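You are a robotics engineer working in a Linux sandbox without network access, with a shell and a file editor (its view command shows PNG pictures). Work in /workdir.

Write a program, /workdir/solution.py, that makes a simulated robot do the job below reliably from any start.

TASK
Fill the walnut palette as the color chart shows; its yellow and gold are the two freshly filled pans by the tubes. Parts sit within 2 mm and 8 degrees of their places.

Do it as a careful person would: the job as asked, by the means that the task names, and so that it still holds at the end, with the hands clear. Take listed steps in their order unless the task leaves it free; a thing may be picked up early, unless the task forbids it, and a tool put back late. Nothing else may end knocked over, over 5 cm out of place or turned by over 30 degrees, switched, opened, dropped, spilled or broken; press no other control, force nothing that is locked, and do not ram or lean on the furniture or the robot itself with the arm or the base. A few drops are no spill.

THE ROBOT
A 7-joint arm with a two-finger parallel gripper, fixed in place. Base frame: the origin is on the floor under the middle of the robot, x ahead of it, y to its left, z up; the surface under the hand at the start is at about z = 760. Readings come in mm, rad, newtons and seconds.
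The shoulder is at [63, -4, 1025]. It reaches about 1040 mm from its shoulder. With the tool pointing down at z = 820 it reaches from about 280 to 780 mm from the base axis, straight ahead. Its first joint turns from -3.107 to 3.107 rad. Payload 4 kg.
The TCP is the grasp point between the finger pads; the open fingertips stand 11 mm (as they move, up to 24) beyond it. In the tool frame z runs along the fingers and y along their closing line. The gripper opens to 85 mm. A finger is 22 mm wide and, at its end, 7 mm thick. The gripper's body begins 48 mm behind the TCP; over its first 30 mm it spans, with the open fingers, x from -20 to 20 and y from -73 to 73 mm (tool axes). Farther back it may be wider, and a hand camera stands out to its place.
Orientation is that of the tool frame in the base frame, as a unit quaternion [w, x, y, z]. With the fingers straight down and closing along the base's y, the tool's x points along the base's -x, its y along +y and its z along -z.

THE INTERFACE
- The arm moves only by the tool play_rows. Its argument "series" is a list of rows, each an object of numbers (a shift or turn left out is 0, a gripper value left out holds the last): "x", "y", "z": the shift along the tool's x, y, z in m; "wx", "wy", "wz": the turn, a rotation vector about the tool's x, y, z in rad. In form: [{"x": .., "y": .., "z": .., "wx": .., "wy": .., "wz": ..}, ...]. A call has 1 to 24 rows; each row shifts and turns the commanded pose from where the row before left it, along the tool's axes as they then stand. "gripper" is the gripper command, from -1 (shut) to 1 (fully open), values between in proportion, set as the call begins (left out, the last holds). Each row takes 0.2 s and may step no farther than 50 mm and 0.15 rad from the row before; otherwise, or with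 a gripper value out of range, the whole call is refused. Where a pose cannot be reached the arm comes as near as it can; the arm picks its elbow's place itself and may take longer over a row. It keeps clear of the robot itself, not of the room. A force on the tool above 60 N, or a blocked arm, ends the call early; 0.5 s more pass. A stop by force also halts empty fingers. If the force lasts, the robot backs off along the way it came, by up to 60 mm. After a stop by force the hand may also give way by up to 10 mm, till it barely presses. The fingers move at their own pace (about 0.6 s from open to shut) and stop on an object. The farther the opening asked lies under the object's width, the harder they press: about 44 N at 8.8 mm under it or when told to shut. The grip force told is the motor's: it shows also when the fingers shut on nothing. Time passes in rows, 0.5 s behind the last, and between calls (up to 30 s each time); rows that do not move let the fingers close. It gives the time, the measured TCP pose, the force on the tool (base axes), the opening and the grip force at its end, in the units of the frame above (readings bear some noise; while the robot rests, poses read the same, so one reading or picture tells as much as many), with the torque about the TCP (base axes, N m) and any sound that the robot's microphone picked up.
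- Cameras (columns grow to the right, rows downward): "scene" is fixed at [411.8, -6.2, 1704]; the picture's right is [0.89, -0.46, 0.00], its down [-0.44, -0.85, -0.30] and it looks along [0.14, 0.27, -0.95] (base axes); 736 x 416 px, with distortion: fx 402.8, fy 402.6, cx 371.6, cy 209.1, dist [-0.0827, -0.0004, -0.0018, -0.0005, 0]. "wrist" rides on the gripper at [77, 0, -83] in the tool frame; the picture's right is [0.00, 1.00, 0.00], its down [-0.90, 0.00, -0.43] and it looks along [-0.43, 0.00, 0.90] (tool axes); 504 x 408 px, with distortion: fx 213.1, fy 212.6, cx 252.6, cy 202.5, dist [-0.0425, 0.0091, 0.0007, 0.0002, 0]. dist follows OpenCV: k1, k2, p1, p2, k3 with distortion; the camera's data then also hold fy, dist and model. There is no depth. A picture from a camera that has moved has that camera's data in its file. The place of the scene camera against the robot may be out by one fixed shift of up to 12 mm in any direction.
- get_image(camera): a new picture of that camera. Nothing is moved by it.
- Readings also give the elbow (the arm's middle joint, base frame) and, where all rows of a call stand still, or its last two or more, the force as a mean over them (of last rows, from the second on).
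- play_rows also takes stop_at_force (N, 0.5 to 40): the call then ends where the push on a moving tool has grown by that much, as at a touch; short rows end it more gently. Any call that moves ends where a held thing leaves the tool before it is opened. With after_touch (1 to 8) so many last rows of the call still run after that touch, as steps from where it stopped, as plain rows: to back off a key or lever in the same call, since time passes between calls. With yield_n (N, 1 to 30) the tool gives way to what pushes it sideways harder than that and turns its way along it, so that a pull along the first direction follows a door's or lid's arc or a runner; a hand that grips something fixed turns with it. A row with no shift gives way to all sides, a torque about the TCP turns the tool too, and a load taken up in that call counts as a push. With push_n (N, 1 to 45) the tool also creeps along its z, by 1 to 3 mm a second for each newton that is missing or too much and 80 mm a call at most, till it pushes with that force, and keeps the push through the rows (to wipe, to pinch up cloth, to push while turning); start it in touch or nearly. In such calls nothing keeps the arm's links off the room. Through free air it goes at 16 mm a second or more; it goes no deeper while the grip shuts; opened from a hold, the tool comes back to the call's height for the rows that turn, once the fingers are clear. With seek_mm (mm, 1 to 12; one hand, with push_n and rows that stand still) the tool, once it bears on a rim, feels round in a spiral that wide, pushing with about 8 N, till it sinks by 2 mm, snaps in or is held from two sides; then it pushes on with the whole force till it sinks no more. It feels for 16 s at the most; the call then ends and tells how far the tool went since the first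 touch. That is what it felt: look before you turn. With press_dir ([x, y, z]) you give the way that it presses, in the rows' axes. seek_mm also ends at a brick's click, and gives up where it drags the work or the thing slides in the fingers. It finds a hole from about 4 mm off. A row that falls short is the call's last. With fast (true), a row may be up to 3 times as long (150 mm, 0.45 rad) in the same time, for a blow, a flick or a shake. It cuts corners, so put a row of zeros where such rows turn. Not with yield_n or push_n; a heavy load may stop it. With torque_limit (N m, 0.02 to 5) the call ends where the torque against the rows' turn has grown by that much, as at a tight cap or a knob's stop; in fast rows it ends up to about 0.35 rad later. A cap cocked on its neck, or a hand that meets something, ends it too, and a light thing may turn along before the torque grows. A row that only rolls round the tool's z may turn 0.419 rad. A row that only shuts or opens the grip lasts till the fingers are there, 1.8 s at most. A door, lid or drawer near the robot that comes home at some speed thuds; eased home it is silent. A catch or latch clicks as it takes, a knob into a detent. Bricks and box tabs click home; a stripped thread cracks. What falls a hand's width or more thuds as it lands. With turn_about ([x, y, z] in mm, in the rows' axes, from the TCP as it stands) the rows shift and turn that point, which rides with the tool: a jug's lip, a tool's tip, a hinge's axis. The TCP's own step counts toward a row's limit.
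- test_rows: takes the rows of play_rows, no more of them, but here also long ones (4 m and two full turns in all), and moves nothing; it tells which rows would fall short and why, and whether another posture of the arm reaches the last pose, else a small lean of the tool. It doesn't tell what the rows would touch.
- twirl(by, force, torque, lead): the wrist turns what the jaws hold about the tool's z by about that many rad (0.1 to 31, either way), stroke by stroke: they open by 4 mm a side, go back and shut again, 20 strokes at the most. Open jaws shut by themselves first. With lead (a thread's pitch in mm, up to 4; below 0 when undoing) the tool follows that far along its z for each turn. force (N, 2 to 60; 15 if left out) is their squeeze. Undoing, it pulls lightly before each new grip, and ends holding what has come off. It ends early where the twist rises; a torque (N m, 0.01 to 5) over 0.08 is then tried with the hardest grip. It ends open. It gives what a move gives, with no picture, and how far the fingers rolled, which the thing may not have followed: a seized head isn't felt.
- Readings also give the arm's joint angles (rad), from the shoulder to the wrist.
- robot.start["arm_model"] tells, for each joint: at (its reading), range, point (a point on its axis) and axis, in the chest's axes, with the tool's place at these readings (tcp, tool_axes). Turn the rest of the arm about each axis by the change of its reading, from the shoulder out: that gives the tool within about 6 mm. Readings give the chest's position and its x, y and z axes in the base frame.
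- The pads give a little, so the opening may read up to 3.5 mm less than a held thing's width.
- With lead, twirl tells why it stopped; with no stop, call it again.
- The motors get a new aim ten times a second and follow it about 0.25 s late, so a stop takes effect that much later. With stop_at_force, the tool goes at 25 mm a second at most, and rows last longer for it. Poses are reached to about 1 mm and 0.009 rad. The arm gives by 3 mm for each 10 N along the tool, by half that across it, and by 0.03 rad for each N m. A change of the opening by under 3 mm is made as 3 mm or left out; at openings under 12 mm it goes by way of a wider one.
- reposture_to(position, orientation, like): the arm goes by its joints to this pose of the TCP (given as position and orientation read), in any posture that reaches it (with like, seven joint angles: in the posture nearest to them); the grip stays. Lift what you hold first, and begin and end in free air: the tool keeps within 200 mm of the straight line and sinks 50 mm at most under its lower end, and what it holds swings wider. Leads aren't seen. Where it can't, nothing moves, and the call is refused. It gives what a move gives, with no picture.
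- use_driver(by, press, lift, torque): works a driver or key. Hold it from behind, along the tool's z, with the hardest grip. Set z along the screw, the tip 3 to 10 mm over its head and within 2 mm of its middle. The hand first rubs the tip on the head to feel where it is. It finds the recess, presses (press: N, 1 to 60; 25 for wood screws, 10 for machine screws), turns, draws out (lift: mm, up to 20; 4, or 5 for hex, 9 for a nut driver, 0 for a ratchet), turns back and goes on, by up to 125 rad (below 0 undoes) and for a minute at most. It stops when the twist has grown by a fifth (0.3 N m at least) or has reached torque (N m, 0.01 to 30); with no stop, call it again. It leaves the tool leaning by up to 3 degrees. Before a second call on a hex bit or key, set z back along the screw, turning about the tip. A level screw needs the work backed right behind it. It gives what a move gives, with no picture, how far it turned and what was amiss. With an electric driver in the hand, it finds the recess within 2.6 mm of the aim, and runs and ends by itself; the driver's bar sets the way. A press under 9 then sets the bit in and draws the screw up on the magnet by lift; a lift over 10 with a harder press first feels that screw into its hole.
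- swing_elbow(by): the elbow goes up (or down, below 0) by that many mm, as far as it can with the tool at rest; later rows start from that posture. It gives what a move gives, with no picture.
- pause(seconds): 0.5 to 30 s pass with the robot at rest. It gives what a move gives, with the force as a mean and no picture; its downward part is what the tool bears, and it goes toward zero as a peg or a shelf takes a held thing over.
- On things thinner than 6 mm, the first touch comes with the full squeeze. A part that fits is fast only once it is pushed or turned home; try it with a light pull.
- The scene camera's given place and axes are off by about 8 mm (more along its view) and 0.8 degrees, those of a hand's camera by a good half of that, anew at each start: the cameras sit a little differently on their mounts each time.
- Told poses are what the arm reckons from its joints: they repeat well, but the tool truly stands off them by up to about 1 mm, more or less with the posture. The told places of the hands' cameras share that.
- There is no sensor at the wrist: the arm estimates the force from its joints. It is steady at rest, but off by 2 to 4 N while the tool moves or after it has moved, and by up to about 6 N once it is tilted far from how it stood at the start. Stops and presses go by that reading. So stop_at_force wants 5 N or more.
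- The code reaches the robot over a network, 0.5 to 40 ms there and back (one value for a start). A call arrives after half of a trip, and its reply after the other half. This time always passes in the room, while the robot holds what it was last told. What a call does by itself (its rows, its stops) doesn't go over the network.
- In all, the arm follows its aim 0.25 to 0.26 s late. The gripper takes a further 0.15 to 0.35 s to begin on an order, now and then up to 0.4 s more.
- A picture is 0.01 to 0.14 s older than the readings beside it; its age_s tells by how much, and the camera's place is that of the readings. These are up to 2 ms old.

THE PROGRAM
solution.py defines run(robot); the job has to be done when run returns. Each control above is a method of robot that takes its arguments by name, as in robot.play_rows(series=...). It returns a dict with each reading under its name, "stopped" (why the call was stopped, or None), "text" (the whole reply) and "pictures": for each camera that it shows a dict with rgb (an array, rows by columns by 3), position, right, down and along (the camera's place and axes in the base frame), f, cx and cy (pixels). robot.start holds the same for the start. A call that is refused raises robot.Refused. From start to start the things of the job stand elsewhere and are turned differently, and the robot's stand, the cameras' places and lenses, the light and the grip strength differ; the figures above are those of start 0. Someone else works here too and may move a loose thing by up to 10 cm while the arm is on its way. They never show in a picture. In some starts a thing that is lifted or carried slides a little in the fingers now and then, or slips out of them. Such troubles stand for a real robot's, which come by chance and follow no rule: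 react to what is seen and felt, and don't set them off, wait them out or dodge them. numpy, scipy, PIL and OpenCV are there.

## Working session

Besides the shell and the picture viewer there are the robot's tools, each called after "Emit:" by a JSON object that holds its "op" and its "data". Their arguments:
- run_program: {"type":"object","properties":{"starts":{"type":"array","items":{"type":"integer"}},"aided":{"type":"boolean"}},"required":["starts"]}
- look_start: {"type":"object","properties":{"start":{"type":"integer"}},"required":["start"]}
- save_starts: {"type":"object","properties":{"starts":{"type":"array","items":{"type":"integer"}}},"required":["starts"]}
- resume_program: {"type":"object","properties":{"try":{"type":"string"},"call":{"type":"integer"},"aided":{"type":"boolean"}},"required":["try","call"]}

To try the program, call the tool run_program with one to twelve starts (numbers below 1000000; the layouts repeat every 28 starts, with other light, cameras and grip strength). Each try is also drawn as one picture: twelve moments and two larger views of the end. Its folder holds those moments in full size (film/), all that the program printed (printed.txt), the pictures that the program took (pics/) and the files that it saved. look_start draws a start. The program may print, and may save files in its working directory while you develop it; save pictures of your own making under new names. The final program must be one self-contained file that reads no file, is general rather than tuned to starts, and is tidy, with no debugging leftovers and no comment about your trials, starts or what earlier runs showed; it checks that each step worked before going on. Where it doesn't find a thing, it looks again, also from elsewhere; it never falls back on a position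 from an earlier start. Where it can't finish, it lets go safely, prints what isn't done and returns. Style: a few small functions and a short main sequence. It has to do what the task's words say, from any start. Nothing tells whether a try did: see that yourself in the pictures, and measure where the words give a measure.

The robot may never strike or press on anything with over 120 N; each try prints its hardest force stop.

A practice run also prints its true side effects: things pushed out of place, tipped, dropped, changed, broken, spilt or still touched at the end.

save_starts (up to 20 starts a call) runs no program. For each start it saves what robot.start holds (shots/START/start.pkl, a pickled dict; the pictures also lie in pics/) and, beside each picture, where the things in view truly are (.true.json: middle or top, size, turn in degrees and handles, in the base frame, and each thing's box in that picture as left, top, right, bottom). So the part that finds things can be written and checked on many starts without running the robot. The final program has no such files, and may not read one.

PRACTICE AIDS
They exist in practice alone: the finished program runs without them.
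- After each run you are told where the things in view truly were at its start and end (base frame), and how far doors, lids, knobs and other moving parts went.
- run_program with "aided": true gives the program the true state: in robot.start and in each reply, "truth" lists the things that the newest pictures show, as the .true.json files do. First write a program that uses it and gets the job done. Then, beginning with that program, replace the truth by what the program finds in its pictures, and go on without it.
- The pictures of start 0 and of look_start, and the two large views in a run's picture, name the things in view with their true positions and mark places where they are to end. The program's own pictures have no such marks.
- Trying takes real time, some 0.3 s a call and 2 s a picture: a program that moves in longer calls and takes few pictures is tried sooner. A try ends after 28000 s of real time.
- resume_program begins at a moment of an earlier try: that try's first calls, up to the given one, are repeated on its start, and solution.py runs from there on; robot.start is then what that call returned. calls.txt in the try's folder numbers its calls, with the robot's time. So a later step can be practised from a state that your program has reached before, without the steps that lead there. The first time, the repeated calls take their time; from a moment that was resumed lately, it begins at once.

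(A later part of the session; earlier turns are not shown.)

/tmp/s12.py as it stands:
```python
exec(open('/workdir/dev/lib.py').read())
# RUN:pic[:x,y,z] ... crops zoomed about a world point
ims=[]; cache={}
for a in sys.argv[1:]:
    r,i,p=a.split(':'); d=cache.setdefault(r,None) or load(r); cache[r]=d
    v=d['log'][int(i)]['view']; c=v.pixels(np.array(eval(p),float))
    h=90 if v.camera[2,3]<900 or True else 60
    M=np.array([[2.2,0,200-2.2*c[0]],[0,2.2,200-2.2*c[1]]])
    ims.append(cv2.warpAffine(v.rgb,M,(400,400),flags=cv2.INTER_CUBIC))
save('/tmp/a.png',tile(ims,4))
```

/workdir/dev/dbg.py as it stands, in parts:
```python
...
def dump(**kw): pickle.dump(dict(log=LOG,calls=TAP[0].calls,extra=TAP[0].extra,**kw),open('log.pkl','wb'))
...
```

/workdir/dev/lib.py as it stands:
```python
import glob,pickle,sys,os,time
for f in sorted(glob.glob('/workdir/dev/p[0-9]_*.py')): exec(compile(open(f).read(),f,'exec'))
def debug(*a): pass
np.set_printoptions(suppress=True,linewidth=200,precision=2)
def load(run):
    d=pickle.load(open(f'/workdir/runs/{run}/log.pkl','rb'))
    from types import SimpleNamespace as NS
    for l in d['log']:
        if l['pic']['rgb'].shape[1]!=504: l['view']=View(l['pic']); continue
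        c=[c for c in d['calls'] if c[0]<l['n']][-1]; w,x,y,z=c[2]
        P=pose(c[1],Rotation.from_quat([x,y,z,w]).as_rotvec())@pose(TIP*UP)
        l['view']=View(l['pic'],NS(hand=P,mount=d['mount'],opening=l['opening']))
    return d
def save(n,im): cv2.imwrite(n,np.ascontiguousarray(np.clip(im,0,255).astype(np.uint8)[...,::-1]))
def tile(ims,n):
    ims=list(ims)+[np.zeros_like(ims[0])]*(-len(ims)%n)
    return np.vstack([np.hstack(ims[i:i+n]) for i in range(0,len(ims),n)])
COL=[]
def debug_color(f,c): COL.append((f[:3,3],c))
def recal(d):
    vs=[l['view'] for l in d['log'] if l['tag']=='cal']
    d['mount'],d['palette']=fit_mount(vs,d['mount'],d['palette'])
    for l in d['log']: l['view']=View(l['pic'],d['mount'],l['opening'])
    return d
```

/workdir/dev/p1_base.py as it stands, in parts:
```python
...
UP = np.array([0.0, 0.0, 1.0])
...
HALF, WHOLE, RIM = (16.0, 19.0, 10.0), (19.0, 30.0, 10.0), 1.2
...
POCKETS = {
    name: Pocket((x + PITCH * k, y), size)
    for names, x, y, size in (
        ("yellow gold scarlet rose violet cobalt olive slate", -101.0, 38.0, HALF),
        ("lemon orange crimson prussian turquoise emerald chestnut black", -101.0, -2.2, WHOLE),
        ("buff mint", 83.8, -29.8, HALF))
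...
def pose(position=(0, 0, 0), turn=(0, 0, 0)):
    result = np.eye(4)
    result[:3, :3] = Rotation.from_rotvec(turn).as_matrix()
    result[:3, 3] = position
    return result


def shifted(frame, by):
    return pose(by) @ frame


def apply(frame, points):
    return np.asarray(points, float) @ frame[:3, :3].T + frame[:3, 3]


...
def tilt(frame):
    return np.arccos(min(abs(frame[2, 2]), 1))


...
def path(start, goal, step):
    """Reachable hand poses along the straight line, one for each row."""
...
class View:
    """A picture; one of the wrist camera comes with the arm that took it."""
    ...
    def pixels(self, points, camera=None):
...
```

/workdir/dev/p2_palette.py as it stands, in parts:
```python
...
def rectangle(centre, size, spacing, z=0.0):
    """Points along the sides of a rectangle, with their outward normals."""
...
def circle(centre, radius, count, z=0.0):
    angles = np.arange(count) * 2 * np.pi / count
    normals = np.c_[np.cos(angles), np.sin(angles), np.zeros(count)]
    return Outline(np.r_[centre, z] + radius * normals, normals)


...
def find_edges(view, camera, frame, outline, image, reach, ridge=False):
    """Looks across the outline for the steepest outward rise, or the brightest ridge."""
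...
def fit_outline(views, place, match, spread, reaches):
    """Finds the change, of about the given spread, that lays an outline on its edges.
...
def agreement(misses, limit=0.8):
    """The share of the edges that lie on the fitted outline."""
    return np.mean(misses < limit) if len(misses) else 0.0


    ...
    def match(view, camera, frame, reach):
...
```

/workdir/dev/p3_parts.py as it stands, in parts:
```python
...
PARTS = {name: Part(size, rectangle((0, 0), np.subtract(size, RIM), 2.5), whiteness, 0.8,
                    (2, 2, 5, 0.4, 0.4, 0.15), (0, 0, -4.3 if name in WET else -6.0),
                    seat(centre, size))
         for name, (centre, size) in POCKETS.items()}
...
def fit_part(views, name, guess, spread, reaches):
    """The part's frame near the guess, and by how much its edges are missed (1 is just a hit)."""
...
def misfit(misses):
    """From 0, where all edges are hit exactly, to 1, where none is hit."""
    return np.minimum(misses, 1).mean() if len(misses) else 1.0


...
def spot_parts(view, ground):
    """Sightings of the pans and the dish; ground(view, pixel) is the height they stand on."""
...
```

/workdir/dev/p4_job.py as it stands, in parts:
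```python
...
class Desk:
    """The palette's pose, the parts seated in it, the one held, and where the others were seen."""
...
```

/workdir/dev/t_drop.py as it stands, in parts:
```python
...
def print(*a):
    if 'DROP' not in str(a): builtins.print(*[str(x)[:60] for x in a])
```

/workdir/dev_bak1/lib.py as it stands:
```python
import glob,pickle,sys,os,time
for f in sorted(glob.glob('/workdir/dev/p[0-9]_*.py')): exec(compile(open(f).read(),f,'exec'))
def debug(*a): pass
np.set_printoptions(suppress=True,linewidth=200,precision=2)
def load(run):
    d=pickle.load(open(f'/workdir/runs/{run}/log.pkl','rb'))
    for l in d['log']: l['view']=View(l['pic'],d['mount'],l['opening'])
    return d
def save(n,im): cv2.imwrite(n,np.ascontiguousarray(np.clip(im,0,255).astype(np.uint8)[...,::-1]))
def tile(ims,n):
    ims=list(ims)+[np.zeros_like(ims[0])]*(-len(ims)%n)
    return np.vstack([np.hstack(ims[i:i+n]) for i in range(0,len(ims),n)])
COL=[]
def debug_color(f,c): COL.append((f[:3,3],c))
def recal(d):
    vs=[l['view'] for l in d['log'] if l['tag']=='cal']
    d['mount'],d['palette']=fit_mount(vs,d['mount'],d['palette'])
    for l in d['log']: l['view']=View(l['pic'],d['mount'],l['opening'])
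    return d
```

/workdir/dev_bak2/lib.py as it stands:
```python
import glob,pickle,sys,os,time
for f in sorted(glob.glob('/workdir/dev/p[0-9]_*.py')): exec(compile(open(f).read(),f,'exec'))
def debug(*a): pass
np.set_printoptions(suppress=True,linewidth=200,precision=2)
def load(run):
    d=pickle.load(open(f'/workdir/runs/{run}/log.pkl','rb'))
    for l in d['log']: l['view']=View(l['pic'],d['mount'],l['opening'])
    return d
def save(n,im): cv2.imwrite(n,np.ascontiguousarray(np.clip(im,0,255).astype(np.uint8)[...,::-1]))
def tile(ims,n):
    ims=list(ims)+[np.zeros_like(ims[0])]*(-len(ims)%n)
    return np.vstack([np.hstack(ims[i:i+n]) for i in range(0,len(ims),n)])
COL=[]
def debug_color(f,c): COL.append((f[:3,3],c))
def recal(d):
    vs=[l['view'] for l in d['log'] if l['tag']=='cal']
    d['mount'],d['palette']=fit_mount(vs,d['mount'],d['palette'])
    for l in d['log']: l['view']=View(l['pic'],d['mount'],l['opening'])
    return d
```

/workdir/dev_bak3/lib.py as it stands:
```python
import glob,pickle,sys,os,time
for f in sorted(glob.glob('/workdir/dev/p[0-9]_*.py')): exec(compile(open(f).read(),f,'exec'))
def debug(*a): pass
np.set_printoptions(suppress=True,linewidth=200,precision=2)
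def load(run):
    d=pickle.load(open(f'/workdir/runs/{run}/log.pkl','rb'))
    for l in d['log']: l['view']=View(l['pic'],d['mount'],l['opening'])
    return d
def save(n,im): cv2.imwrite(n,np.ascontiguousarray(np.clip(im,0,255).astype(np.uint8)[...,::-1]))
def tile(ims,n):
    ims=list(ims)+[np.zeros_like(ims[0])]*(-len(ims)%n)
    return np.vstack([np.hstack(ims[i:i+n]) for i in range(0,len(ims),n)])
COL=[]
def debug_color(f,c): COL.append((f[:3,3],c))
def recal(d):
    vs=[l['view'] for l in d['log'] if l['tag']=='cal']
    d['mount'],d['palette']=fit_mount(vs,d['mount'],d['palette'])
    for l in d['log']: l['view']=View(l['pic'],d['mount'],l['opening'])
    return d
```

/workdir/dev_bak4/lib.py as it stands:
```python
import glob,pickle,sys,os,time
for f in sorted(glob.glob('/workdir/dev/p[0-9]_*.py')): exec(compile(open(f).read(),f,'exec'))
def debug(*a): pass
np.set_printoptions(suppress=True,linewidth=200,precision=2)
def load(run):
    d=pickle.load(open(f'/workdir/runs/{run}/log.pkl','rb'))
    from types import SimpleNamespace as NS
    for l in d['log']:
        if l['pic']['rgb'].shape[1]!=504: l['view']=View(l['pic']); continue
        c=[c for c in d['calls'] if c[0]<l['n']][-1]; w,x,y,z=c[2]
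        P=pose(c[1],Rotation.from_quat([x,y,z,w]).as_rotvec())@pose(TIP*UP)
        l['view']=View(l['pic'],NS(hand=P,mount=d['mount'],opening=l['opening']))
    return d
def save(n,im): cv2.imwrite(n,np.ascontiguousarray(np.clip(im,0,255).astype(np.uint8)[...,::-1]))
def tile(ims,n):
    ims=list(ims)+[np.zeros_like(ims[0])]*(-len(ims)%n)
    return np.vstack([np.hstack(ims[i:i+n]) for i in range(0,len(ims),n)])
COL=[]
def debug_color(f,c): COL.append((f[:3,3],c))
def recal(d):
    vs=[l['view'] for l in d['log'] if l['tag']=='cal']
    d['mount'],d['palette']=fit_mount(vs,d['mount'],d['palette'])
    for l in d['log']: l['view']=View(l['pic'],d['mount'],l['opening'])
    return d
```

View /tmp/a.png

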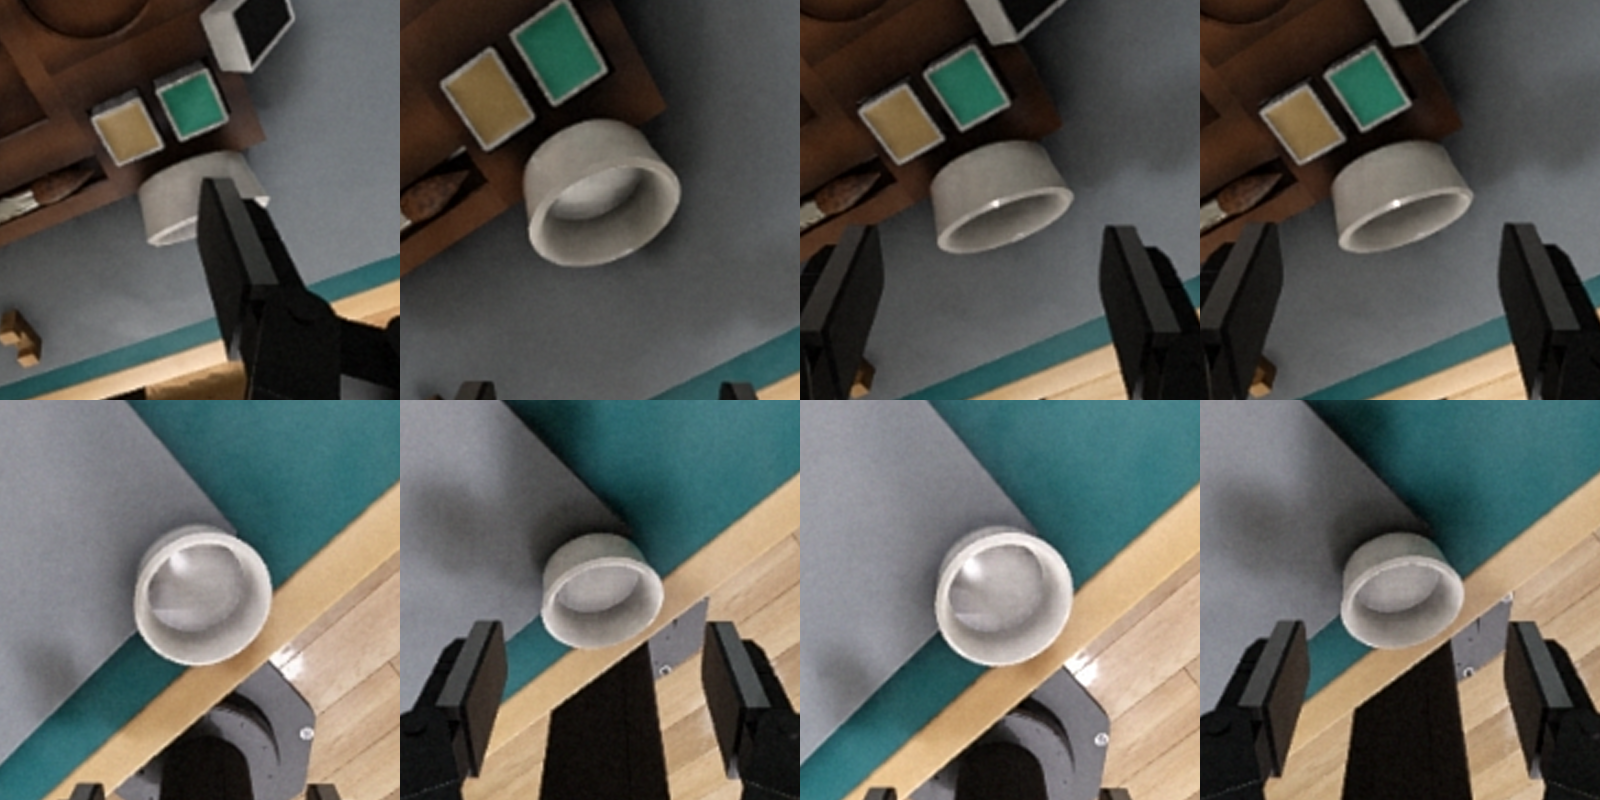

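```bash
cd /workdir; python3 - <<'E'
s=open('dev/lib.py').read()
s=s.replace("def load(run):\n    d=pickle.load(open(f'/workdir/runs/{run}/log.pkl','rb'))\n","def load(run,only=None):\n    d=pickle.load(open(f'/workdir/runs/{run}/log.pkl','rb'))\n")
s=s.replace("    for l in d['log']:\n        if l['pic']","    for k,l in enumerate(d['log']):\n        if only is not None and k not in only: l['pic']=None; continue\n        if l['pic']")
open('dev/lib.py','w').write(s)
s=open('/tmp/s12.py').read()
s=s.replace("d=cache.setdefault(r,None) or load(r); cache[r]=d","d=load(r,[int(i)])")
open('/tmp/s12.py','w').write(s)
E
python3 /tmp/s12.py 036_start2004:127:435,-137,787 036_start2004:202:435,-137,787 036_start2004:203:435,-137,787 036_start2004:216:430,-137,787 036_start2002:98:450,430,787 036_start2002:137:467,414,790 036_start2002:50:544,272,776 036_start2002:51:544,272,776  036_start2005:159:602,135,785 036_start2005:182:602,135,785 036_start2005:48:557,242,790 035_start888001:27:290,290,787
```

```text
(no output)
```

View /tmp/a.png

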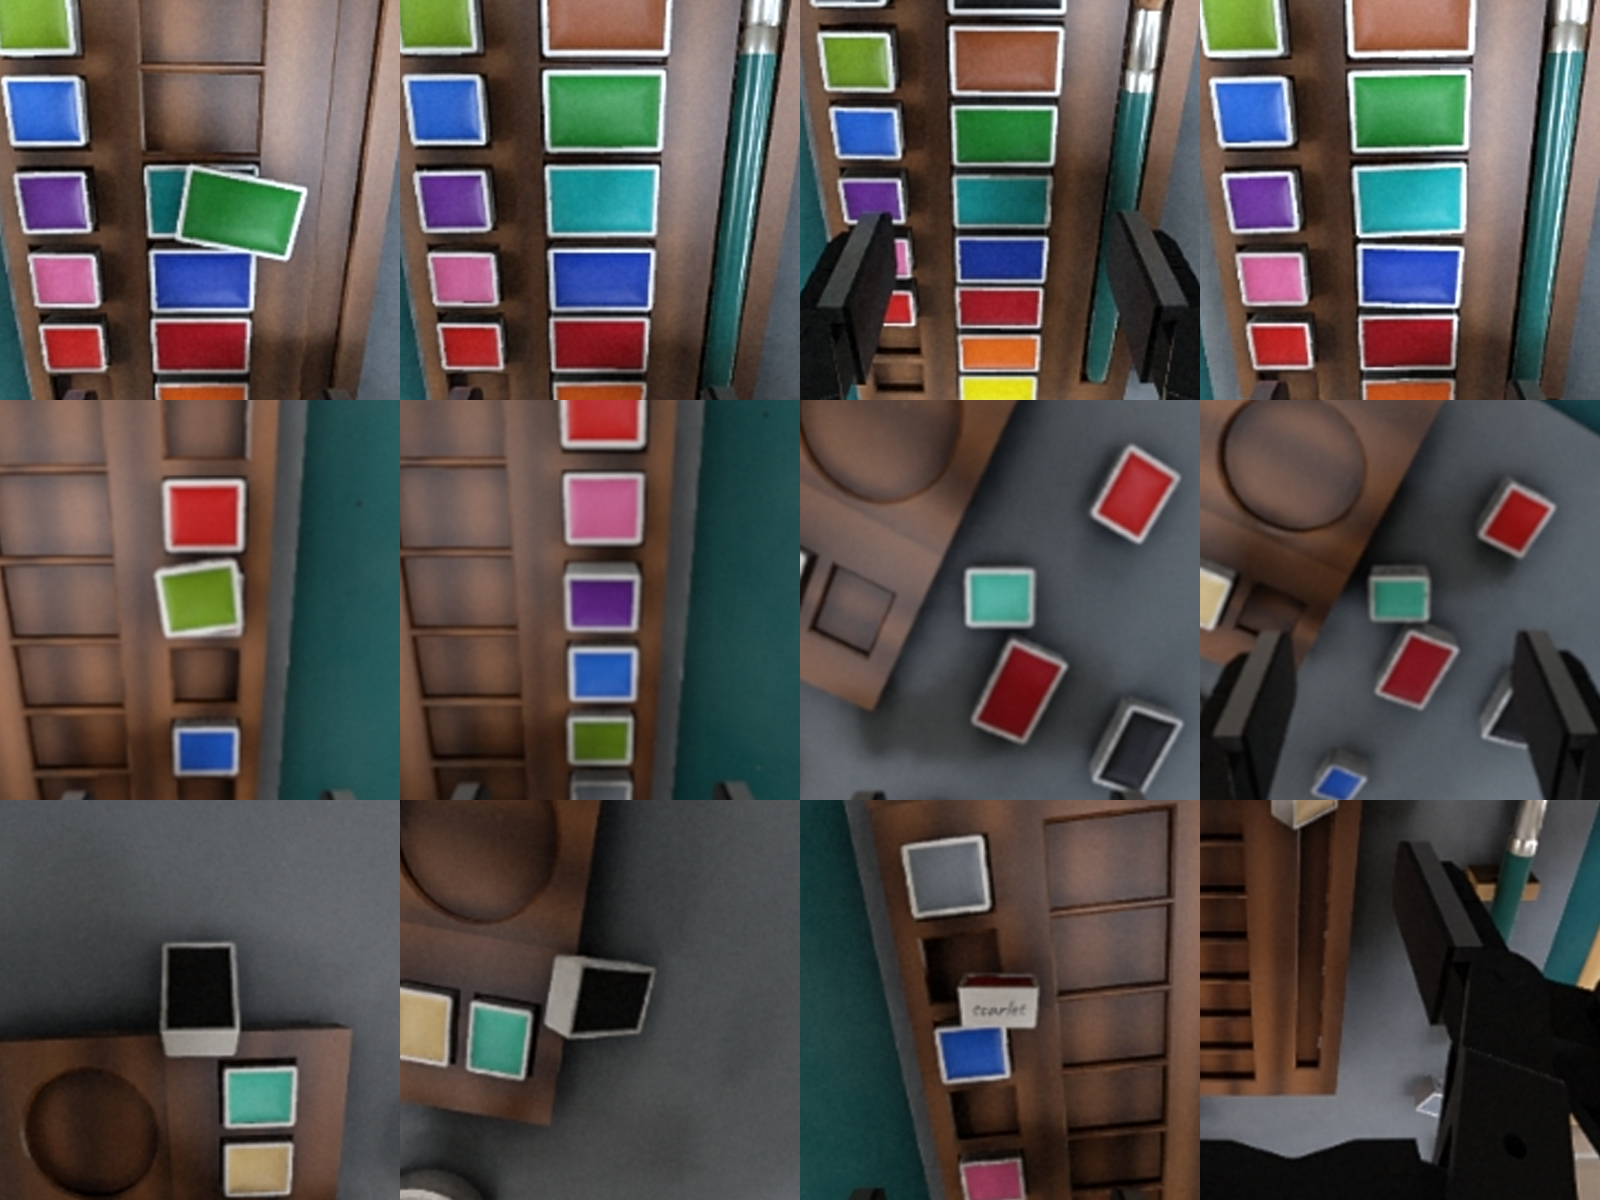

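```bash
cd /workdir; cat runs/03[056]_*/debug.txt | grep "\] measure" | awk '{a=$(NF-1); n=($4 ~ /Fallen/)?"fallen":($4=="brush"||$4=="dish")?$4:"pan"; b=(a>=0.97)?"97":(a>=0.93)?"93":(a>=0.85)?"85":(a>=0.75)?"75":"lo"; c[n" "b]++} END{for(k in c) print k,c[k]}' | sort; cat runs/03[056]_*/debug.txt | grep "\] measure" | awk '$(NF-1)<0.97 && $4!="brush" && $4!="dish"' | cut -c1-140
```

```text
brush 75 2
brush 85 4
brush 93 15
brush 97 10
brush lo 4
dish 85 1
dish 93 2
dish 97 30
dish lo 16
fallen 93 1
fallen 97 19
pan 75 8
pan 85 15
pan 93 7
pan 97 581
pan lo 3
[460 p99] measure yellow [564.9 416.7 771.1] 5.2 0.83 48
[207 p48] measure violet [761.2 136.4 773.4] 9.9 0.88 48
[509 p110] measure gold [526.7 358.4 790.5] 9.9 0.9 48
[523 p117] measure gold [527.1 358.4 791.2] 8.0 0.88 48
[546 p124] measure gold [527.6 357.7 791.9] 5.3 0.9 48
[166 p41] measure violet [653.3  32.1 772.3] 33.5 0.96 48
[69 p25] measure Fallen(pan=(16.0, 19.0, 10.0), posture='face') [449.5 -14.6 775.5] 13.3 0.94 52
[191 p46] measure olive [272.5 523.  772.2] 19.4 0.9 48
[63 p21] measure buff [385.1 327.9 776.9] 2.9 0.96 48
[197 p63] measure cobalt [422.7 125.8 776.8] 2.6 0.92 48
[725 p187] measure buff [385.  249.9 788.1] 14.1 0.83 48
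[83 p25] measure slate [358.7 -53.6 777.4] 11.7 0.85 48
[70 p25] measure buff [367.9 254.7 792.3] 6.0 0.94 48
[261 p70] measure olive [316.9 385.7 775.9] 1.0 0.94 48
[438 p109] measure cobalt [528.4  67.9 776. ] 1.1 0.96 48
[487 p138] measure violet [467.1 414.5 794.5] 43.2 0.88 48
[511 p145] measure violet [468.1 413.6 793.6] 15.9 0.88 48
[288 p72] measure slate [393.7 -88.9 793.5] 23.5 0.77 48
[311 p79] measure slate [394.6 -88.5 791.7] 23.3 0.9 48
[776 p203] measure turquoise [ 434.9 -137.8  792.3] 29.1 0.81 72
[799 p210] measure turquoise [ 431.6 -138.   792.6] 28.1 0.92 72
[822 p217] measure turquoise [ 427.1 -142.2  795.6] 21.1 0.74 72
[866 p231] measure mint [ 400.6 -256.6  787.8] 28.3 0.62 48
[884 p238] measure buff [ 400.1 -234.1  788.8] 12.1 0.88 48
[956 p263] measure turquoise [ 427.5 -137.9  792.5] 28.9 0.85 72
[979 p270] measure turquoise [ 423.1 -138.2  791.5] 27.2 0.93 72
[1002 p277] measure turquoise [ 419.7 -139.9  794.1] 27.4 0.81 72
[1025 p284] measure turquoise [ 419.5 -139.2  792.6] 29.9 0.89 72
[1048 p291] measure turquoise [ 416.8 -139.5  792.4] 28.8 0.81 72
[1071 p298] measure turquoise [ 416.4 -142.6  797.5] 28.2 0.67 72
[1109 p315] measure turquoise [ 416.4 -139.1  791.6] 27.4 0.79 72
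[573 p141] measure emerald [471.  256.2 797.5] 19.1 0.96 72
[1569 p572] measure yellow [517.2 407.8 770.5] 4.6 0.92 48
[691 p167] measure chestnut [ 457.5 -107.5  792.6] 7.1 0.75 72
```

```bash
cd /workdir; cat > /tmp/x1.py <<'E'
# extract all measure cases (views + logged result + truth) to small pickles
import re
exec(open('/workdir/dev/lib.py').read())
def tkey(n): return 'yellow' if 'aryl' in n else 'gold' if 'quin' in n else n.split()[0]
os.makedirs('/tmp/cases',exist_ok=True)
for r in sorted(glob.glob('/workdir/runs/'+sys.argv[1])):
    run=r.split('/')[-1]; cs=[]; name=None
    if not os.path.exists(r+'/debug.txt'): continue
    for l in open(r+'/debug.txt'):
        m=re.match(r'\[(\d+) p(\d+)\] sight (\w+)',l)
        if m: name=m[3]; first=int(m[2])
        m=re.match(r'\[(\d+) p(\d+)\] measure (.*) \[(.*)\] (\S+) (\S+) (\d+)',l)
        if m and name!='brush' and (float(m[6])<0.97 or float(m[5])>12): cs.append((name,first,int(m[2]),m[3],np.array(m[4].split(),float),float(m[5]),float(m[6])))
    if not cs: continue
    d=load(run,{k for c in cs for k in range(c[1],c[2]+1)})
    for name,a,b,shape,p,t,sh in cs:
        tr=[x for x in d['log'][a]['truth'] or [] if tkey(x['name'])==name]
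        pickle.dump(dict(name=name,views=[vars(d['log'][k]['view']) for k in range(a,b+1)],shape=shape,p=p,tilt=t,share=sh,truth=tr,palette=d['palette']),open(f'/tmp/cases/{run}_{a:03d}_{b:03d}.pkl','wb'))
    del d
E
python3 /tmp/x1.py '03[056]_*'; ls /tmp/cases | wc -l
cat > /tmp/x2.py <<'E'
import os; os.environ['OMP_NUM_THREADS']='1'
exec(open('/workdir/dev/lib.py').read())
from multiprocessing import Pool
def mk(d): v=View.__new__(View); v.__dict__.update(d); return v
def guesses(shape,guess):
    turns=(0,) if shape=='dish' else (0,np.pi/2)
    leans=[np.zeros(3)]+[a*n for a in (0.4,0.8) for n in circle((0,0),1,8).normals]
    return [shifted(guess,r*UP)@pose(turn=l)@pose(turn=t*UP) for r in (-2.5,3,9) for l in leans for t in turns]
def job(f):
    c=pickle.load(open(f,'rb')); vs=[mk(v) for v in c['views']]; name=c['name']
    shape=name if c['shape']==name else eval(c['shape'])
    desk=Desk(None,c['palette'])
    ss=[s for s in spot_parts(vs[0],desk.ground) if s.name==shape and np.linalg.norm(s.frame[:2,3]-c['p'][:2])<20]
    if not ss: print(f,'nosight'); return
    g=min(ss,key=lambda s:s.doubt).frame; t=time.time(); part=PARTS[shape]
    out=f"{f[11:-4]} {name} old {c['p']} {c['tilt']} {c['share']} true {[(x['centre'],x['tilt']) for x in c['truth']]}"
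    for reaches in ((4,2.5,1.5,1.5*part.sharp),):
        fits=[fit_part(vs,shape,x,part.spread,reaches) for x in guesses(shape,g)]
        fr,m=min(fits,key=lambda f:misfit(f[1]))
        n=sum(np.linalg.norm(f[0][:3,3]-fr[:3,3])<1 and abs(tilt(f[0])-tilt(fr))<0.05 for f in fits)
        out+=f"\n      new {apply(fr,(0,0,-5)).round(1)} {np.degrees(tilt(fr)):.0f} ag {agreement(m,1):.2f} mis {misfit(m):.2f} hits {n} {time.time()-t:.0f}s"
    print(out.replace('\n     ',' |'),flush=True)
fs=sorted(glob.glob('/tmp/cases/*'))
fs=[f for f in fs if not ('2005' in f and 240<int(f[-7:-4])<570)]
with Pool(2) as p: p.map(job,fs,1)
E
time python3 /tmp/x2.py | cut -c1-220
```

```text
< truncated: earlier output is in /tmp/bash_jobs.1000/49ddf4d72bb6/stdout >
ts 20 14s
030_start72_024_025 buff old [449.5 -14.6 775.5] 13.3 0.94 true [] | new [453.5 -15.5 767.9] 34 ag 0.96 mis 0.25 hits 1 14s
030_start72_046_047 cobalt old [ 285.2 -333.4  774.6] 35.2 1.0 true [([288.0, -334.0, 770.0], 36)] | new [ 288.1 -334.   770.8] 35 ag 1.00 mis 0.14 hits 12 13s
035_start1008_028_029 rose old [453.6 377.6 790.8] 20.7 1.0 true [([456.0, 376.0, 786.0], 22)] | new [454.9 376.4 786.1] 21 ag 1.00 mis 0.22 hits 17 13s
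035_start1008_047_048 scarlet old [701.3 230.9 772.8] 22.1 1.0 true [([700.0, 229.0, 769.0], 24)] | new [699.9 229.6 768.2] 22 ag 0.98 mis 0.24 hits 24 12s
035_start1017_089_090 dish old [455.7  18.9 778.8] 31.2 0.7 true [] | new [455.3  18.8 778. ] 18 ag 1.00 mis 0.10 hits 13 6s
035_start1017_045_046 olive old [272.5 523.  772.2] 19.4 0.9 true [([272.0, 522.0, 768.0], 24)] | new [273.4 524.  776.3] 48 ag 0.96 mis 0.33 hits 1 13s
035_start1017_106_107 dish old [454.1  17.5 782.4] 17.5 1.0 true [] | new [455.2  18.6 777.6] 18 ag 1.00 mis 0.22 hits 17 6s
035_start250001_054_055 lemon old [718.5  25.5 774. ] 13.5 1.0 true [([718.0, 26.0, 769.0], 14)] | new [717.6  26.2 769.2] 13 ag 1.00 mis 0.27 hits 21 13s
035_start250001_077_078 emerald old [274.8 271.1 775.6] 23.1 1.0 true [([276.0, 272.0, 770.0], 23)] | new [276.  272.6 770.7] 23 ag 1.00 mis 0.17 hits 18 13s
035_start400444_039_040 cobalt old [ 285.3 -334.3  774.8] 35.5 1.0 true [([288.0, -334.0, 770.0], 36)] | new [ 288.1 -334.2  770.4] 36 ag 1.00 mis 0.18 hits 14 13s
035_start654321_020_021 buff old [385.1 327.9 776.9] 2.9 0.96 true [] | new [384.8 328.  771.8] 4 ag 0.96 mis 0.28 hits 24 13s
035_start654321_051_052 lemon old [718.6  25.3 773.6] 13.4 1.0 true [([718.0, 26.0, 769.0], 14)] | new [717.7  26.  768.8] 13 ag 1.00 mis 0.21 hits 21 14s
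035_start654321_074_075 emerald old [275.1 270.8 774.1] 21.6 1.0 true [([276.0, 272.0, 770.0], 23)] | new [276.5 272.  769.5] 22 ag 1.00 mis 0.14 hits 17 14s
035_start77777_040_041 slate old [303.3 164.2 773.5] 23.6 1.0 true [([305.0, 165.0, 768.0], 24)] | new [304.9 165.4 769. ] 23 ag 1.00 mis 0.17 hits 16 14s
035_start77777_047_048 violet old [758.9  -0.3 774. ] 22.6 0.98 true [([758.0, 1.0, 769.0], 25)] | new [757.6   1.1 769.3] 22 ag 0.98 mis 0.22 hits 29 14s
035_start888001_062_063 cobalt old [422.7 125.8 776.8] 2.6 0.92 true [([423.0, 126.0, 771.0], 0)] | new [422.7 126.  771.7] 3 ag 0.92 mis 0.22 hits 27 15s
035_start888001_074_075 olive old [273.2 523.8 773. ] 24.3 1.0 true [([272.0, 522.0, 768.0], 24)] | new [272.1 522.1 768.4] 24 ag 1.00 mis 0.22 hits 24 14s
035_start888001_168_169 dish old [454.5  17.4 782.1] 17.0 1.0 true [] | new [455.5  18.4 777.4] 17 ag 1.00 mis 0.09 hits 17 7s
035_start888001_186_187 buff old [385.  249.9 788.1] 14.1 0.83 true [] | new [384.1 249.  786. ] 25 ag 0.98 mis 0.40 hits 6 14s
035_start999999_024_025 slate old [358.7 -53.6 777.4] 11.7 0.85 true [([359.0, -53.0, 771.0], 0)] | new [358.1 -53.2 772.6] 8 ag 0.81 mis 0.36 hits 2 15s
035_start999999_040_041 scarlet old [ 507.1 -360.4  774. ] 24.7 1.0 true [([506.0, -360.0, 769.0], 27)] | new [ 505.  -360.5  769.4] 25 ag 1.00 mis 0.21 hits 25 15s
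035_start999999_051_052 olive old [498.5  89.2 772.4] 26.2 1.0 true [([499.0, 88.0, 768.0], 27)] | new [498.5  86.9 767.9] 27 ag 1.00 mis 0.21 hits 25 15s
035_start999999_058_059 violet old [ 501.5 -489.6  773.3] 34.6 1.0 true [([504.0, -487.0, 769.0], 37)] | new [ 504.5 -488.3  763.4] 1 ag 0.96 mis 0.21 hits 3 15s
035_start999999_077_078 prussian old [375.5  89.7 773.3] 12.4 1.0 true [([376.0, 89.0, 769.0], 14)] | new [375.5  88.7 768.5] 13 ag 1.00 mis 0.16 hits 21 15s
036_start2001_024_025 buff old [367.9 254.7 792.3] 6.0 0.94 true [([368.0, 255.0, 787.0], 0)] | new [364.7 257.3 782.8] 36 ag 0.94 mis 0.24 hits 8 15s
036_start2001_069_070 olive old [316.9 385.7 775.9] 1.0 0.94 true [([317.0, 386.0, 771.0], 0)] | new [315.9 386.5 774.1] 22 ag 1.00 mis 0.25 hits 5 15s
036_start2001_098_099 cobalt old [466.1  -1.2 771.6] 22.8 1.0 true [([467.0, 1.0, 768.0], 24)] | new [46
Still running in the background as job /tmp/bash_jobs.1000/49ddf4d72bb6 (pid 10342).
```

```bash
cat /tmp/bash_jobs.1000/49ddf4d72bb6/stdout | awk '{for(i=1;i<=NF;i++) if($i=="new") k=i; print}' | python3 -c "
import sys,re
for l in sys.stdin:
    m=re.search(r'\] ([\d.]+) ([\d.]+) true (.*) \| new \[(.*)\] (\d+) ag',l)
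    if not m: print(l.strip()[:80]); continue
    tr=re.search(r'\], (\d+)\)',m[3])
    if tr and abs(int(tr[1])-int(m[5]))<4 and abs(int(tr[1])-float(m[1]))<4: continue
    if not tr and abs(int(m[5])-float(m[1]))<3: continue
    print(re.sub(r' +',' ',l.strip()).replace('_start','_'))
"
```

```text
105
030_40_098_099 yellow old [564.9 416.7 771.1] 5.2 0.83 true [([564.0, 417.0, 765.0], 0)] | new [564. 416.9 766.4] 5 ag 0.92 mis 0.41 hits 23 15s
030_48_047_048 violet old [761.2 136.4 773.4] 9.9 0.88 true [([761.0, 139.0, 768.0], 17)] | new [762. 142.2 773.9] 35 ag 0.92 mis 0.27 hits 1 15s
030_49_047_048 violet old [758.7 -0.4 774.3] 21.4 0.98 true [([758.0, 1.0, 769.0], 25)] | new [757.8 0.9 768.9] 21 ag 0.98 mis 0.29 hits 33 14s
030_52_109_110 gold old [526.7 358.4 790.5] 9.9 0.9 true [([528.0, 357.0, 785.0], 15)] | new [527.5 358.4 786.2] 11 ag 0.92 mis 0.25 hits 27 13s
030_52_116_117 gold old [527.1 358.4 791.2] 8.0 0.88 true [([528.0, 357.0, 785.0], 15)] | new [527.2 358.5 785.8] 10 ag 0.92 mis 0.27 hits 26 13s
030_52_123_124 gold old [527.6 357.7 791.9] 5.3 0.9 true [([528.0, 357.0, 785.0], 16)] | new [530. 358.7 783.3] 23 ag 0.83 mis 0.41 hits 1 14s
030_54_044_045 olive old [245. 579.1 774. ] 25.2 1.0 true [([247.0, 578.0, 769.0], 29)] | new [246.8 577.6 769.2] 25 ag 1.00 mis 0.21 hits 26 15s
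030_72_024_025 buff old [449.5 -14.6 775.5] 13.3 0.94 true [] | new [453.5 -15.5 767.9] 34 ag 0.96 mis 0.25 hits 1 14s
035_1017_089_090 dish old [455.7 18.9 778.8] 31.2 0.7 true [] | new [455.3 18.8 778. ] 18 ag 1.00 mis 0.10 hits 13 6s
035_1017_045_046 olive old [272.5 523. 772.2] 19.4 0.9 true [([272.0, 522.0, 768.0], 24)] | new [273.4 524. 776.3] 48 ag 0.96 mis 0.33 hits 1 13s
035_888001_186_187 buff old [385. 249.9 788.1] 14.1 0.83 true [] | new [384.1 249. 786. ] 25 ag 0.98 mis 0.40 hits 6 14s
035_999999_024_025 slate old [358.7 -53.6 777.4] 11.7 0.85 true [([359.0, -53.0, 771.0], 0)] | new [358.1 -53.2 772.6] 8 ag 0.81 mis 0.36 hits 2 15s
035_999999_058_059 violet old [ 501.5 -489.6 773.3] 34.6 1.0 true [([504.0, -487.0, 769.0], 37)] | new [ 504.5 -488.3 763.4] 1 ag 0.96 mis 0.21 hits 3 15s
036_2001_024_025 buff old [367.9 254.7 792.3] 6.0 0.94 true [([368.0, 255.0, 787.0], 0)] | new [364.7 257.3 782.8] 36 ag 0.94 mis 0.24 hits 8 15s
036_2001_069_070 olive old [316.9 385.7 775.9] 1.0 0.94 true [([317.0, 386.0, 771.0], 0)] | new [315.9 386.5 774.1] 22 ag 1.00 mis 0.25 hits 5 15s
036_2002_137_138 violet old [467.1 414.5 794.5] 43.2 0.88 true [([467.0, 415.0, 784.0], 14)] | new [467.3 414. 783.8] 12 ag 1.00 mis 0.20 hits 16 15s
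036_2002_144_145 violet old [468.1 413.6 793.6] 15.9 0.88 true [([467.0, 415.0, 782.0], 0)] | new [467.3 414.6 782.4] 0 ag 1.00 mis 0.22 hits 14 15s
036_2004_044_045 mint old [ 415.3 -283.6 779.2] 33.4 1.0 true [] | new [ 417.3 -284. 766.1] 26 ag 0.96 mis 0.28 hits 1 15s
036_2004_071_072 slate old [393.7 -88.9 793.5] 23.5 0.77 true [([392.0, -89.0, 786.0], 28)] | new [391.8 -88.6 786.4] 26 ag 0.90 mis 0.32 hits 4 15s
036_2004_078_079 slate old [394.6 -88.5 791.7] 23.3 0.9 true [([393.0, -88.0, 786.0], 30)] | new [392.6 -88.4 787. ] 26 ag 0.92 mis 0.27 hits 13 16s
036_2004_202_203 turquoise old [ 434.9 -137.8 792.3] 29.1 0.81 true [([435.0, -137.0, 782.0], 0)] | new [ 434.5 -136.9 782.9] 1 ag 1.00 mis 0.13 hits 5 15s
036_2004_209_210 turquoise old [ 431.6 -138. 792.6] 28.1 0.92 true [([431.0, -137.0, 782.0], 0)] | new [ 431.2 -137. 782.8] 1 ag 1.00 mis 0.20 hits 5 15s
036_2004_216_217 turquoise old [ 427.1 -142.2 795.6] 21.1 0.74 true [([427.0, -137.0, 782.0], 0)] | new [ 427.3 -137. 782.9] 1 ag 1.00 mis 0.14 hits 8 15s
036_2004_230_231 mint old [ 400.6 -256.6 787.8] 28.3 0.62 true [] | new [ 401.3 -256.6 783.1] 3 ag 0.94 mis 0.33 hits 14 14s
036_2004_262_263 turquoise old [ 427.5 -137.9 792.5] 28.9 0.85 true [([427.0, -137.0, 782.0], 0)] | new [ 427. -137.1 783.6] 1 ag 1.00 mis 0.16 hits 7 15s
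036_2004_269_270 turquoise old [ 423.1 -138.2 791.5] 27.2 0.93 true [([423.0, -137.0, 782.0], 0)] | new [ 422.7 -137.2 782.8] 1 ag 1.00 mis 0.21 hits 2 15s
036_2004_276_277 turquoise old [ 419.7 -139.9 794.1] 27.4 0.81 true [([419.0, -138.0, 782.0], 0)] | new [ 418.9 -137.9 783.1] 1 ag 1.00 mis 0.11 hits 8 15s
036_2004_283_284 turquoise old [ 419.5 -139.2 792.6] 29.9 0.89 true [([419.0, -138.0, 782.0], 0)] | new [ 418.9 -138.1 783.3] 1 ag 1.00 mis 0.15 hits 4 15s
036_2004_290_291 turquoise old [ 416.8 -139.5 792.4] 28.8 0.81 true [([417.0, -138.0, 782.0], 0)] | new [ 416.6 -138.4 783.1] 1 ag 0.99 mis 0.20 hits 3 15s
036_2004_297_298 turquoise old [ 416.4 -142.6 797.5] 28.2 0.67 true [([417.0, -138.0, 782.0], 0)] | new [ 416.6 -138.3 782.9] 1 ag 1.00 mis 0.21 hits 3 15s
036_2004_314_315 turquoise old [ 416.4 -139.1 791.6] 27.4 0.79 true [([417.0, -138.0, 782.0], 0)] | new [ 416.6 -138. 782.6] 2 ag 1.00 mis 0.16 hits 3 15s
036_2005_217_218 dish old [540.4 124.5 784.4] 13.6 0.5 true [] | new [540.8 124.7 786.9] 46 ag 0.84 mis 0.45 hits 1 7s
036_2005_234_235 dish old [540.3 124.5 784.3] 13.5 0.45 true [] | new [540.8 124.9 786.6] 47 ag 0.84 mis 0.47 hits 1 7s
036_2005_571_572 yellow old [517.2 407.8 770.5] 4.6 0.92 true [([517.0, 408.0, 765.0], 0)] | new [520.1 409.9 774.2] 54 ag 0.94 mis 0.38 hits 1 16s
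036_2005_592_593 gold old [493. 319.3 798.3] 30.4 1.0 true [([488.0, 318.0, 790.0], 69)] | new [490.5 319. 794.1] 31 ag 1.00 mis 0.19 hits 24 15s
036_2006_166_167 chestnut old [ 457.5 -107.5 792.6] 7.1 0.75 true [([458.0, -106.0, 790.0], 14)] | new [ 456.9 -106.9 790.8] 14 ag 1.00 mis 0.21 hits 10 15s
```

```bash
cd /workdir; cat > /tmp/x3.py <<'E'
import os; os.environ['OMP_NUM_THREADS']='1'
exec(open('/workdir/dev/lib.py').read())
from multiprocessing import Pool
def mk(d): v=View.__new__(View); v.__dict__.update(d); return v
def fit_part(views, name, guess, spread, reaches):
    part = PARTS[name]
    def place(change, view): return view.camera, guess @ pose(change[:3], change[3:])
    def match(view, camera, frame, reach):
        if name in POCKETS and reach>=2:
            return find_edges(view, camera, frame, rectangle((0,0),np.subtract(part.size,2*RIM+0.4),2.5), view.sh, reach)
        return find_edges(view, camera, frame, part.outline, view.sh, reach, ridge=name in POCKETS)
    change, misses = fit_outline(views, place, match, spread, reaches)
    return place(change, views[0])[1], misses / part.sharp
def guesses(shape,guess,th):
    turns=(0,) if shape=='dish' or (not th and PARTS[shape].size!=HALF) else (0,np.pi/2)
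    leans=[np.zeros(3)]+([0.6*n for n in circle((0,0),1,8 if shape=='dish' else 4).normals] if th else [])
    return [shifted(guess,r*UP)@pose(turn=l)@pose(turn=t*UP) for r in ((-2.5,6) if th else (0,)) for l in leans for t in turns]
def job(f):
    c=pickle.load(open(f,'rb')); vs=[mk(v) for v in c['views']]; name=c['name']
    shape=name if c['shape']==name else eval(c['shape'])
    desk=Desk(None,c['palette'])
    ss=[s for s in spot_parts(vs[0],desk.ground) if s.name==shape and np.linalg.norm(s.frame[:2,3]-c['p'][:2])<20]
    if not ss: print(f,'nosight'); return
    g=min(ss,key=lambda s:s.doubt).frame; t=time.time(); part=PARTS[shape]
    for v in vs: v.sh=part.shade(v.rgb)
    tr=c['truth'][0] if c['truth'] and shape==name else None
    out=f"{f[11:-8].replace('_start','_')} {name} old {c['tilt']:.0f} {c['share']} true {tr and tr['tilt']}"; bad=[]
    for th in (0,1):
        fits=[fit_part(vs,shape,x,part.spread,(5,4,2.5,2)) for x in guesses(shape,g,th)]
        fr,m0=min(fits,key=lambda f:misfit(f[1]))
        fr,m=fit_part(vs,shape,fr,part.spread,(1.5,1.5*part.sharp))
        e=np.linalg.norm(apply(fr,(0,0,-5))-tr['centre']) if tr else -1
        bad.append(bool(tr and (e>2 or abs(np.degrees(tilt(fr))-tr['tilt'])>6)))
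        out+=f" | {np.degrees(tilt(fr)):.0f} e {e:.1f} in {misfit(m0):.2f} ag {agreement(m,1):.2f}"+' BAD'*bad[-1]
    if any(bad) or not tr or c['share']<0.95: print(out,flush=True)
    return bad
fs=sorted(glob.glob('/tmp/cases/*'))
fs=[f for f in fs if not ('2005' in f and 240<int(f[-7:-4])<570)]
with Pool(2) as p: print(np.sum([r for r in p.map(job,fs,1) if r],0))
E
time python3 /tmp/x3.py | cut -c1-220
```

```text
030_40_098 yellow old 5 0.83 true 0 | 6 e 1.3 in 0.42 ag 0.94 | 6 e 1.4 in 0.39 ag 0.88
030_43_094 dish old 13 0.92 true None | 13 e -1.0 in 0.35 ag 0.93 | 13 e -1.0 in 0.33 ag 0.93
030_48_047 violet old 10 0.88 true 17 | 10 e 1.4 in 0.15 ag 0.92 BAD | 10 e 1.4 in 0.15 ag 0.92 BAD
030_51_047 slate old 27 1.0 true 27 | 16 e 3.5 in 0.59 ag 0.77 BAD | 35 e 1.5 in 0.38 ag 0.88 BAD
030_51_091 dish old 13 0.94 true None | 13 e -1.0 in 0.33 ag 0.94 | 14 e -1.0 in 0.32 ag 0.91
030_52_109 gold old 10 0.9 true 15 | 12 e 1.9 in 0.15 ag 0.92 | 12 e 1.9 in 0.14 ag 0.92
030_52_116 gold old 8 0.88 true 15 | 10 e 1.9 in 0.19 ag 0.92 | 10 e 1.9 in 0.19 ag 0.92
030_52_123 gold old 5 0.9 true 16 | 6 e 1.6 in 0.18 ag 0.85 BAD | 6 e 1.6 in 0.18 ag 0.85 BAD
030_54_116 dish old 13 0.99 true None | 12 e -1.0 in 0.22 ag 0.99 | 12 e -1.0 in 0.20 ag 0.99
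030_72_024 buff old 13 0.94 true None | 13 e -1.0 in 0.30 ag 0.96 | 10 e -1.0 in 0.26 ag 0.94
035_1017_045 olive old 19 0.9 true 24 | 20 e 0.6 in 0.26 ag 0.90 | 7 e 4.1 in 0.23 ag 0.85 BAD
035_1017_089 dish old 31 0.7 true None | 31 e -1.0 in 0.65 ag 0.70 | 18 e -1.0 in 0.11 ag 1.00
035_1017_106 dish old 18 1.0 true None | 17 e -1.0 in 0.23 ag 1.00 | 17 e -1.0 in 0.22 ag 0.99
035_654321_020 buff old 3 0.96 true None | 3 e -1.0 in 0.23 ag 0.96 | 3 e -1.0 in 0.23 ag 0.96
035_888001_062 cobalt old 3 0.92 true 0 | 3 e 0.8 in 0.26 ag 0.94 | 3 e 0.8 in 0.25 ag 0.94
035_888001_168 dish old 17 1.0 true None | 17 e -1.0 in 0.10 ag 1.00 | 17 e -1.0 in 0.09 ag 1.00
035_888001_186 buff old 14 0.83 true None | 25 e -1.0 in 0.46 ag 0.98 | 25 e -1.0 in 0.45 ag 0.98
035_999999_024 slate old 12 0.85 true 0 | 3 e 2.0 in 0.65 ag 0.71 BAD | 25 e 6.0 in 0.47 ag 0.75 BAD
036_2001_024 buff old 6 0.94 true 0 | 6 e 0.8 in 0.26 ag 0.85 BAD | 6 e 0.7 in 0.23 ag 0.94 BAD
036_2001_069 olive old 1 0.94 true 0 | 1 e 0.4 in 0.26 ag 0.94 | 1 e 0.3 in 0.24 ag 0.96
036_2001_210 dish old 13 0.99 true None | 13 e -1.0 in 0.18 ag 0.99 | 13 e -1.0 in 0.14 ag 0.97
036_2001_225 gold old 34 1.0 true 37 | 8 e 3.6 in 0.61 ag 0.83 BAD | 35 e 0.9 in 0.20 ag 0.96
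036_2002_137 violet old 43 0.88 true 14 | 43 e 7.9 in 0.49 ag 0.88 BAD | 12 e 1.0 in 0.21 ag 0.96
036_2002_144 violet old 16 0.88 true 0 | 17 e 6.6 in 0.63 ag 0.88 BAD | 0 e 0.6 in 0.13 ag 1.00
036_2002_197 prussian old 17 1.0 true 18 | 17 e 2.4 in 0.22 ag 1.00 BAD | 17 e 2.4 in 0.21 ag 1.00 BAD
036_2004_044 mint old 33 1.0 true None | 33 e -1.0 in 0.31 ag 1.00 | 34 e -1.0 in 0.29 ag 0.94
036_2004_071 slate old 24 0.77 true 28 | 26 e 0.6 in 0.36 ag 0.90 | 26 e 0.7 in 0.36 ag 0.90
036_2004_078 slate old 23 0.9 true 30 | 27 e 1.1 in 0.26 ag 0.92 | 26 e 1.2 in 0.26 ag 0.92
036_2004_202 turquoise old 29 0.81 true 0 | 32 e 11.2 in 0.65 ag 0.74 BAD | 1 e 1.0 in 0.18 ag 1.00
036_2004_209 turquoise old 28 0.92 true 0 | 31 e 9.6 in 0.66 ag 0.68 BAD | 0 e 0.9 in 0.20 ag 1.00
036_2004_230 mint old 28 0.62 true None | 31 e -1.0 in 0.72 ag 0.67 | 34 e -1.0 in 0.63 ag 0.65
036_2004_216 turquoise old 21 0.74 true 0 | 28 e 11.3 in 0.60 ag 0.64 BAD | 1 e 1.0 in 0.17 ag 1.00
036_2004_237 buff old 12 0.88 true None | 15 e -1.0 in 0.63 ag 0.69 | 40 e -1.0 in 0.42 ag 0.81
036_2004_262 turquoise old 29 0.85 true 0 | 28 e 9.7 in 0.63 ag 0.75 BAD | 1 e 1.5 in 0.17 ag 1.00
036_2004_269 turquoise old 27 0.93 true 0 | 27 e 5.3 in 0.37 ag 0.90 BAD | 1 e 0.9 in 0.17 ag 1.00
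036_2004_276 turquoise old 27 0.81 true 0 | 32 e 11.4 in 0.65 ag 0.67 BAD | 1 e 1.2 in 0.12 ag 1.00
036_2004_283 turquoise old 30 0.89 true 0 | 28 e 9.3 in 0.66 ag 0.72 BAD | 1 e 1.4 in 0.15 ag 0.99
036_2004_290 turquoise old 29 0.81 true 0 | 30 e 6.1 in 0.52 ag 0.85 BAD | 0 e 1.2 in 0.17 ag 0.99
036_2004_297 turquoise old 28 0.67 true 0 | 30 e 11.0 in 0.65 ag 0.71 BAD | 1 e 1.0 in 0.20 ag 1.00
036_2004_314 turquoise old 27 0.79 true 0 | 31 e 11.6 in 0.65 ag 0.67 BAD | 1 e 0.7 in 0.20 ag 1.00
036_2005_217 dish old 14 0.5 true None | 14 e -1.0 in 0.73 ag 0.50 | 17 e -1.0 in 0.58 ag 0.69
036_2005_234 dish old 14 0.45 true None | 14 e -1.0 in 0.76 ag 0.45 | 20 e -1.0 in 0.59 ag 0.72
036_2005_571 yellow old 5 0.92 true 0 | 4 e 0.7 in 0.46 ag 0.92 | 4 e 0.7 in 0.46 ag 0.90
036_2005_592 gold old 30 1.0 true None | 31 e -1.0 in 0.20 ag 1.00 | 31 e -1.0 in 0.19 ag 1.00
036_2006_166 chestnut old 7 0.75 true 14 | 14 e 1.6 in 0.35 ag 1.00 | 15 e 1.6 in 0.20 ag 1.00
036_2006_182 dish old 13 0.95 true None | 13 e -1.0 in 0.22 ag 0.95 | 13 e -1.0 in 0.21 ag 0.95
[19  7]
real	1m28.922s
user	2m49.184s
sys	0m1.384s
```

```bash
cd /workdir; cat > /tmp/x4.py <<'E'
exec(open('/workdir/dev/lib.py').read())
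def mk(d): v=View.__new__(View); v.__dict__.update(d); return v
ims=[]
for f,x in (('035_start1017_106_107',None),('036_start2005_217_218',1)):
    c=pickle.load(open(f'/tmp/cases/{f}.pkl','rb')); vs=[mk(v) for v in c['views']]
    g=pose(c['p'])
    fits=[fit_part(vs,'dish',shifted(g,r*UP)@pose(turn=a*n),PARTS['dish'].spread,(4,2.5,1.5,1.5)) for r in (0,5) for a in (0.4,0.8) for n in circle((0,0),1,8).normals]
    fr,m=min(fits,key=lambda f:misfit(f[1])); print(fr[:3,3],np.degrees(tilt(fr)),agreement(m,1))
    for v in vs:
        cc=v.pixels(fr[:3,3]); S=4
        M=np.array([[S,0,200-S*cc[0]],[0,S,200-S*cc[1]]]); im=cv2.warpAffine(v.rgb,M,(400,400),flags=cv2.INTER_CUBIC)
        for r,z,col in ((21,0,(255,0,0)),(18,0,(0,255,0)),(18,-17,(0,0,255))):
            for p in v.pixels(apply(fr,circle((0,0),r,40,z).points)): cv2.circle(im,tuple(np.round(M@np.r_[p,1]).astype(int).tolist()),1,col,-1)
        ims.append(im)
save('/tmp/a.png',tile(ims,4))
E
python3 /tmp/x4.py
```

```text
[454.11  17.45 782.34] 17.391432365376136 1.0
[543.17 124.42 787.8 ] 40.97858313790021 0.75
```

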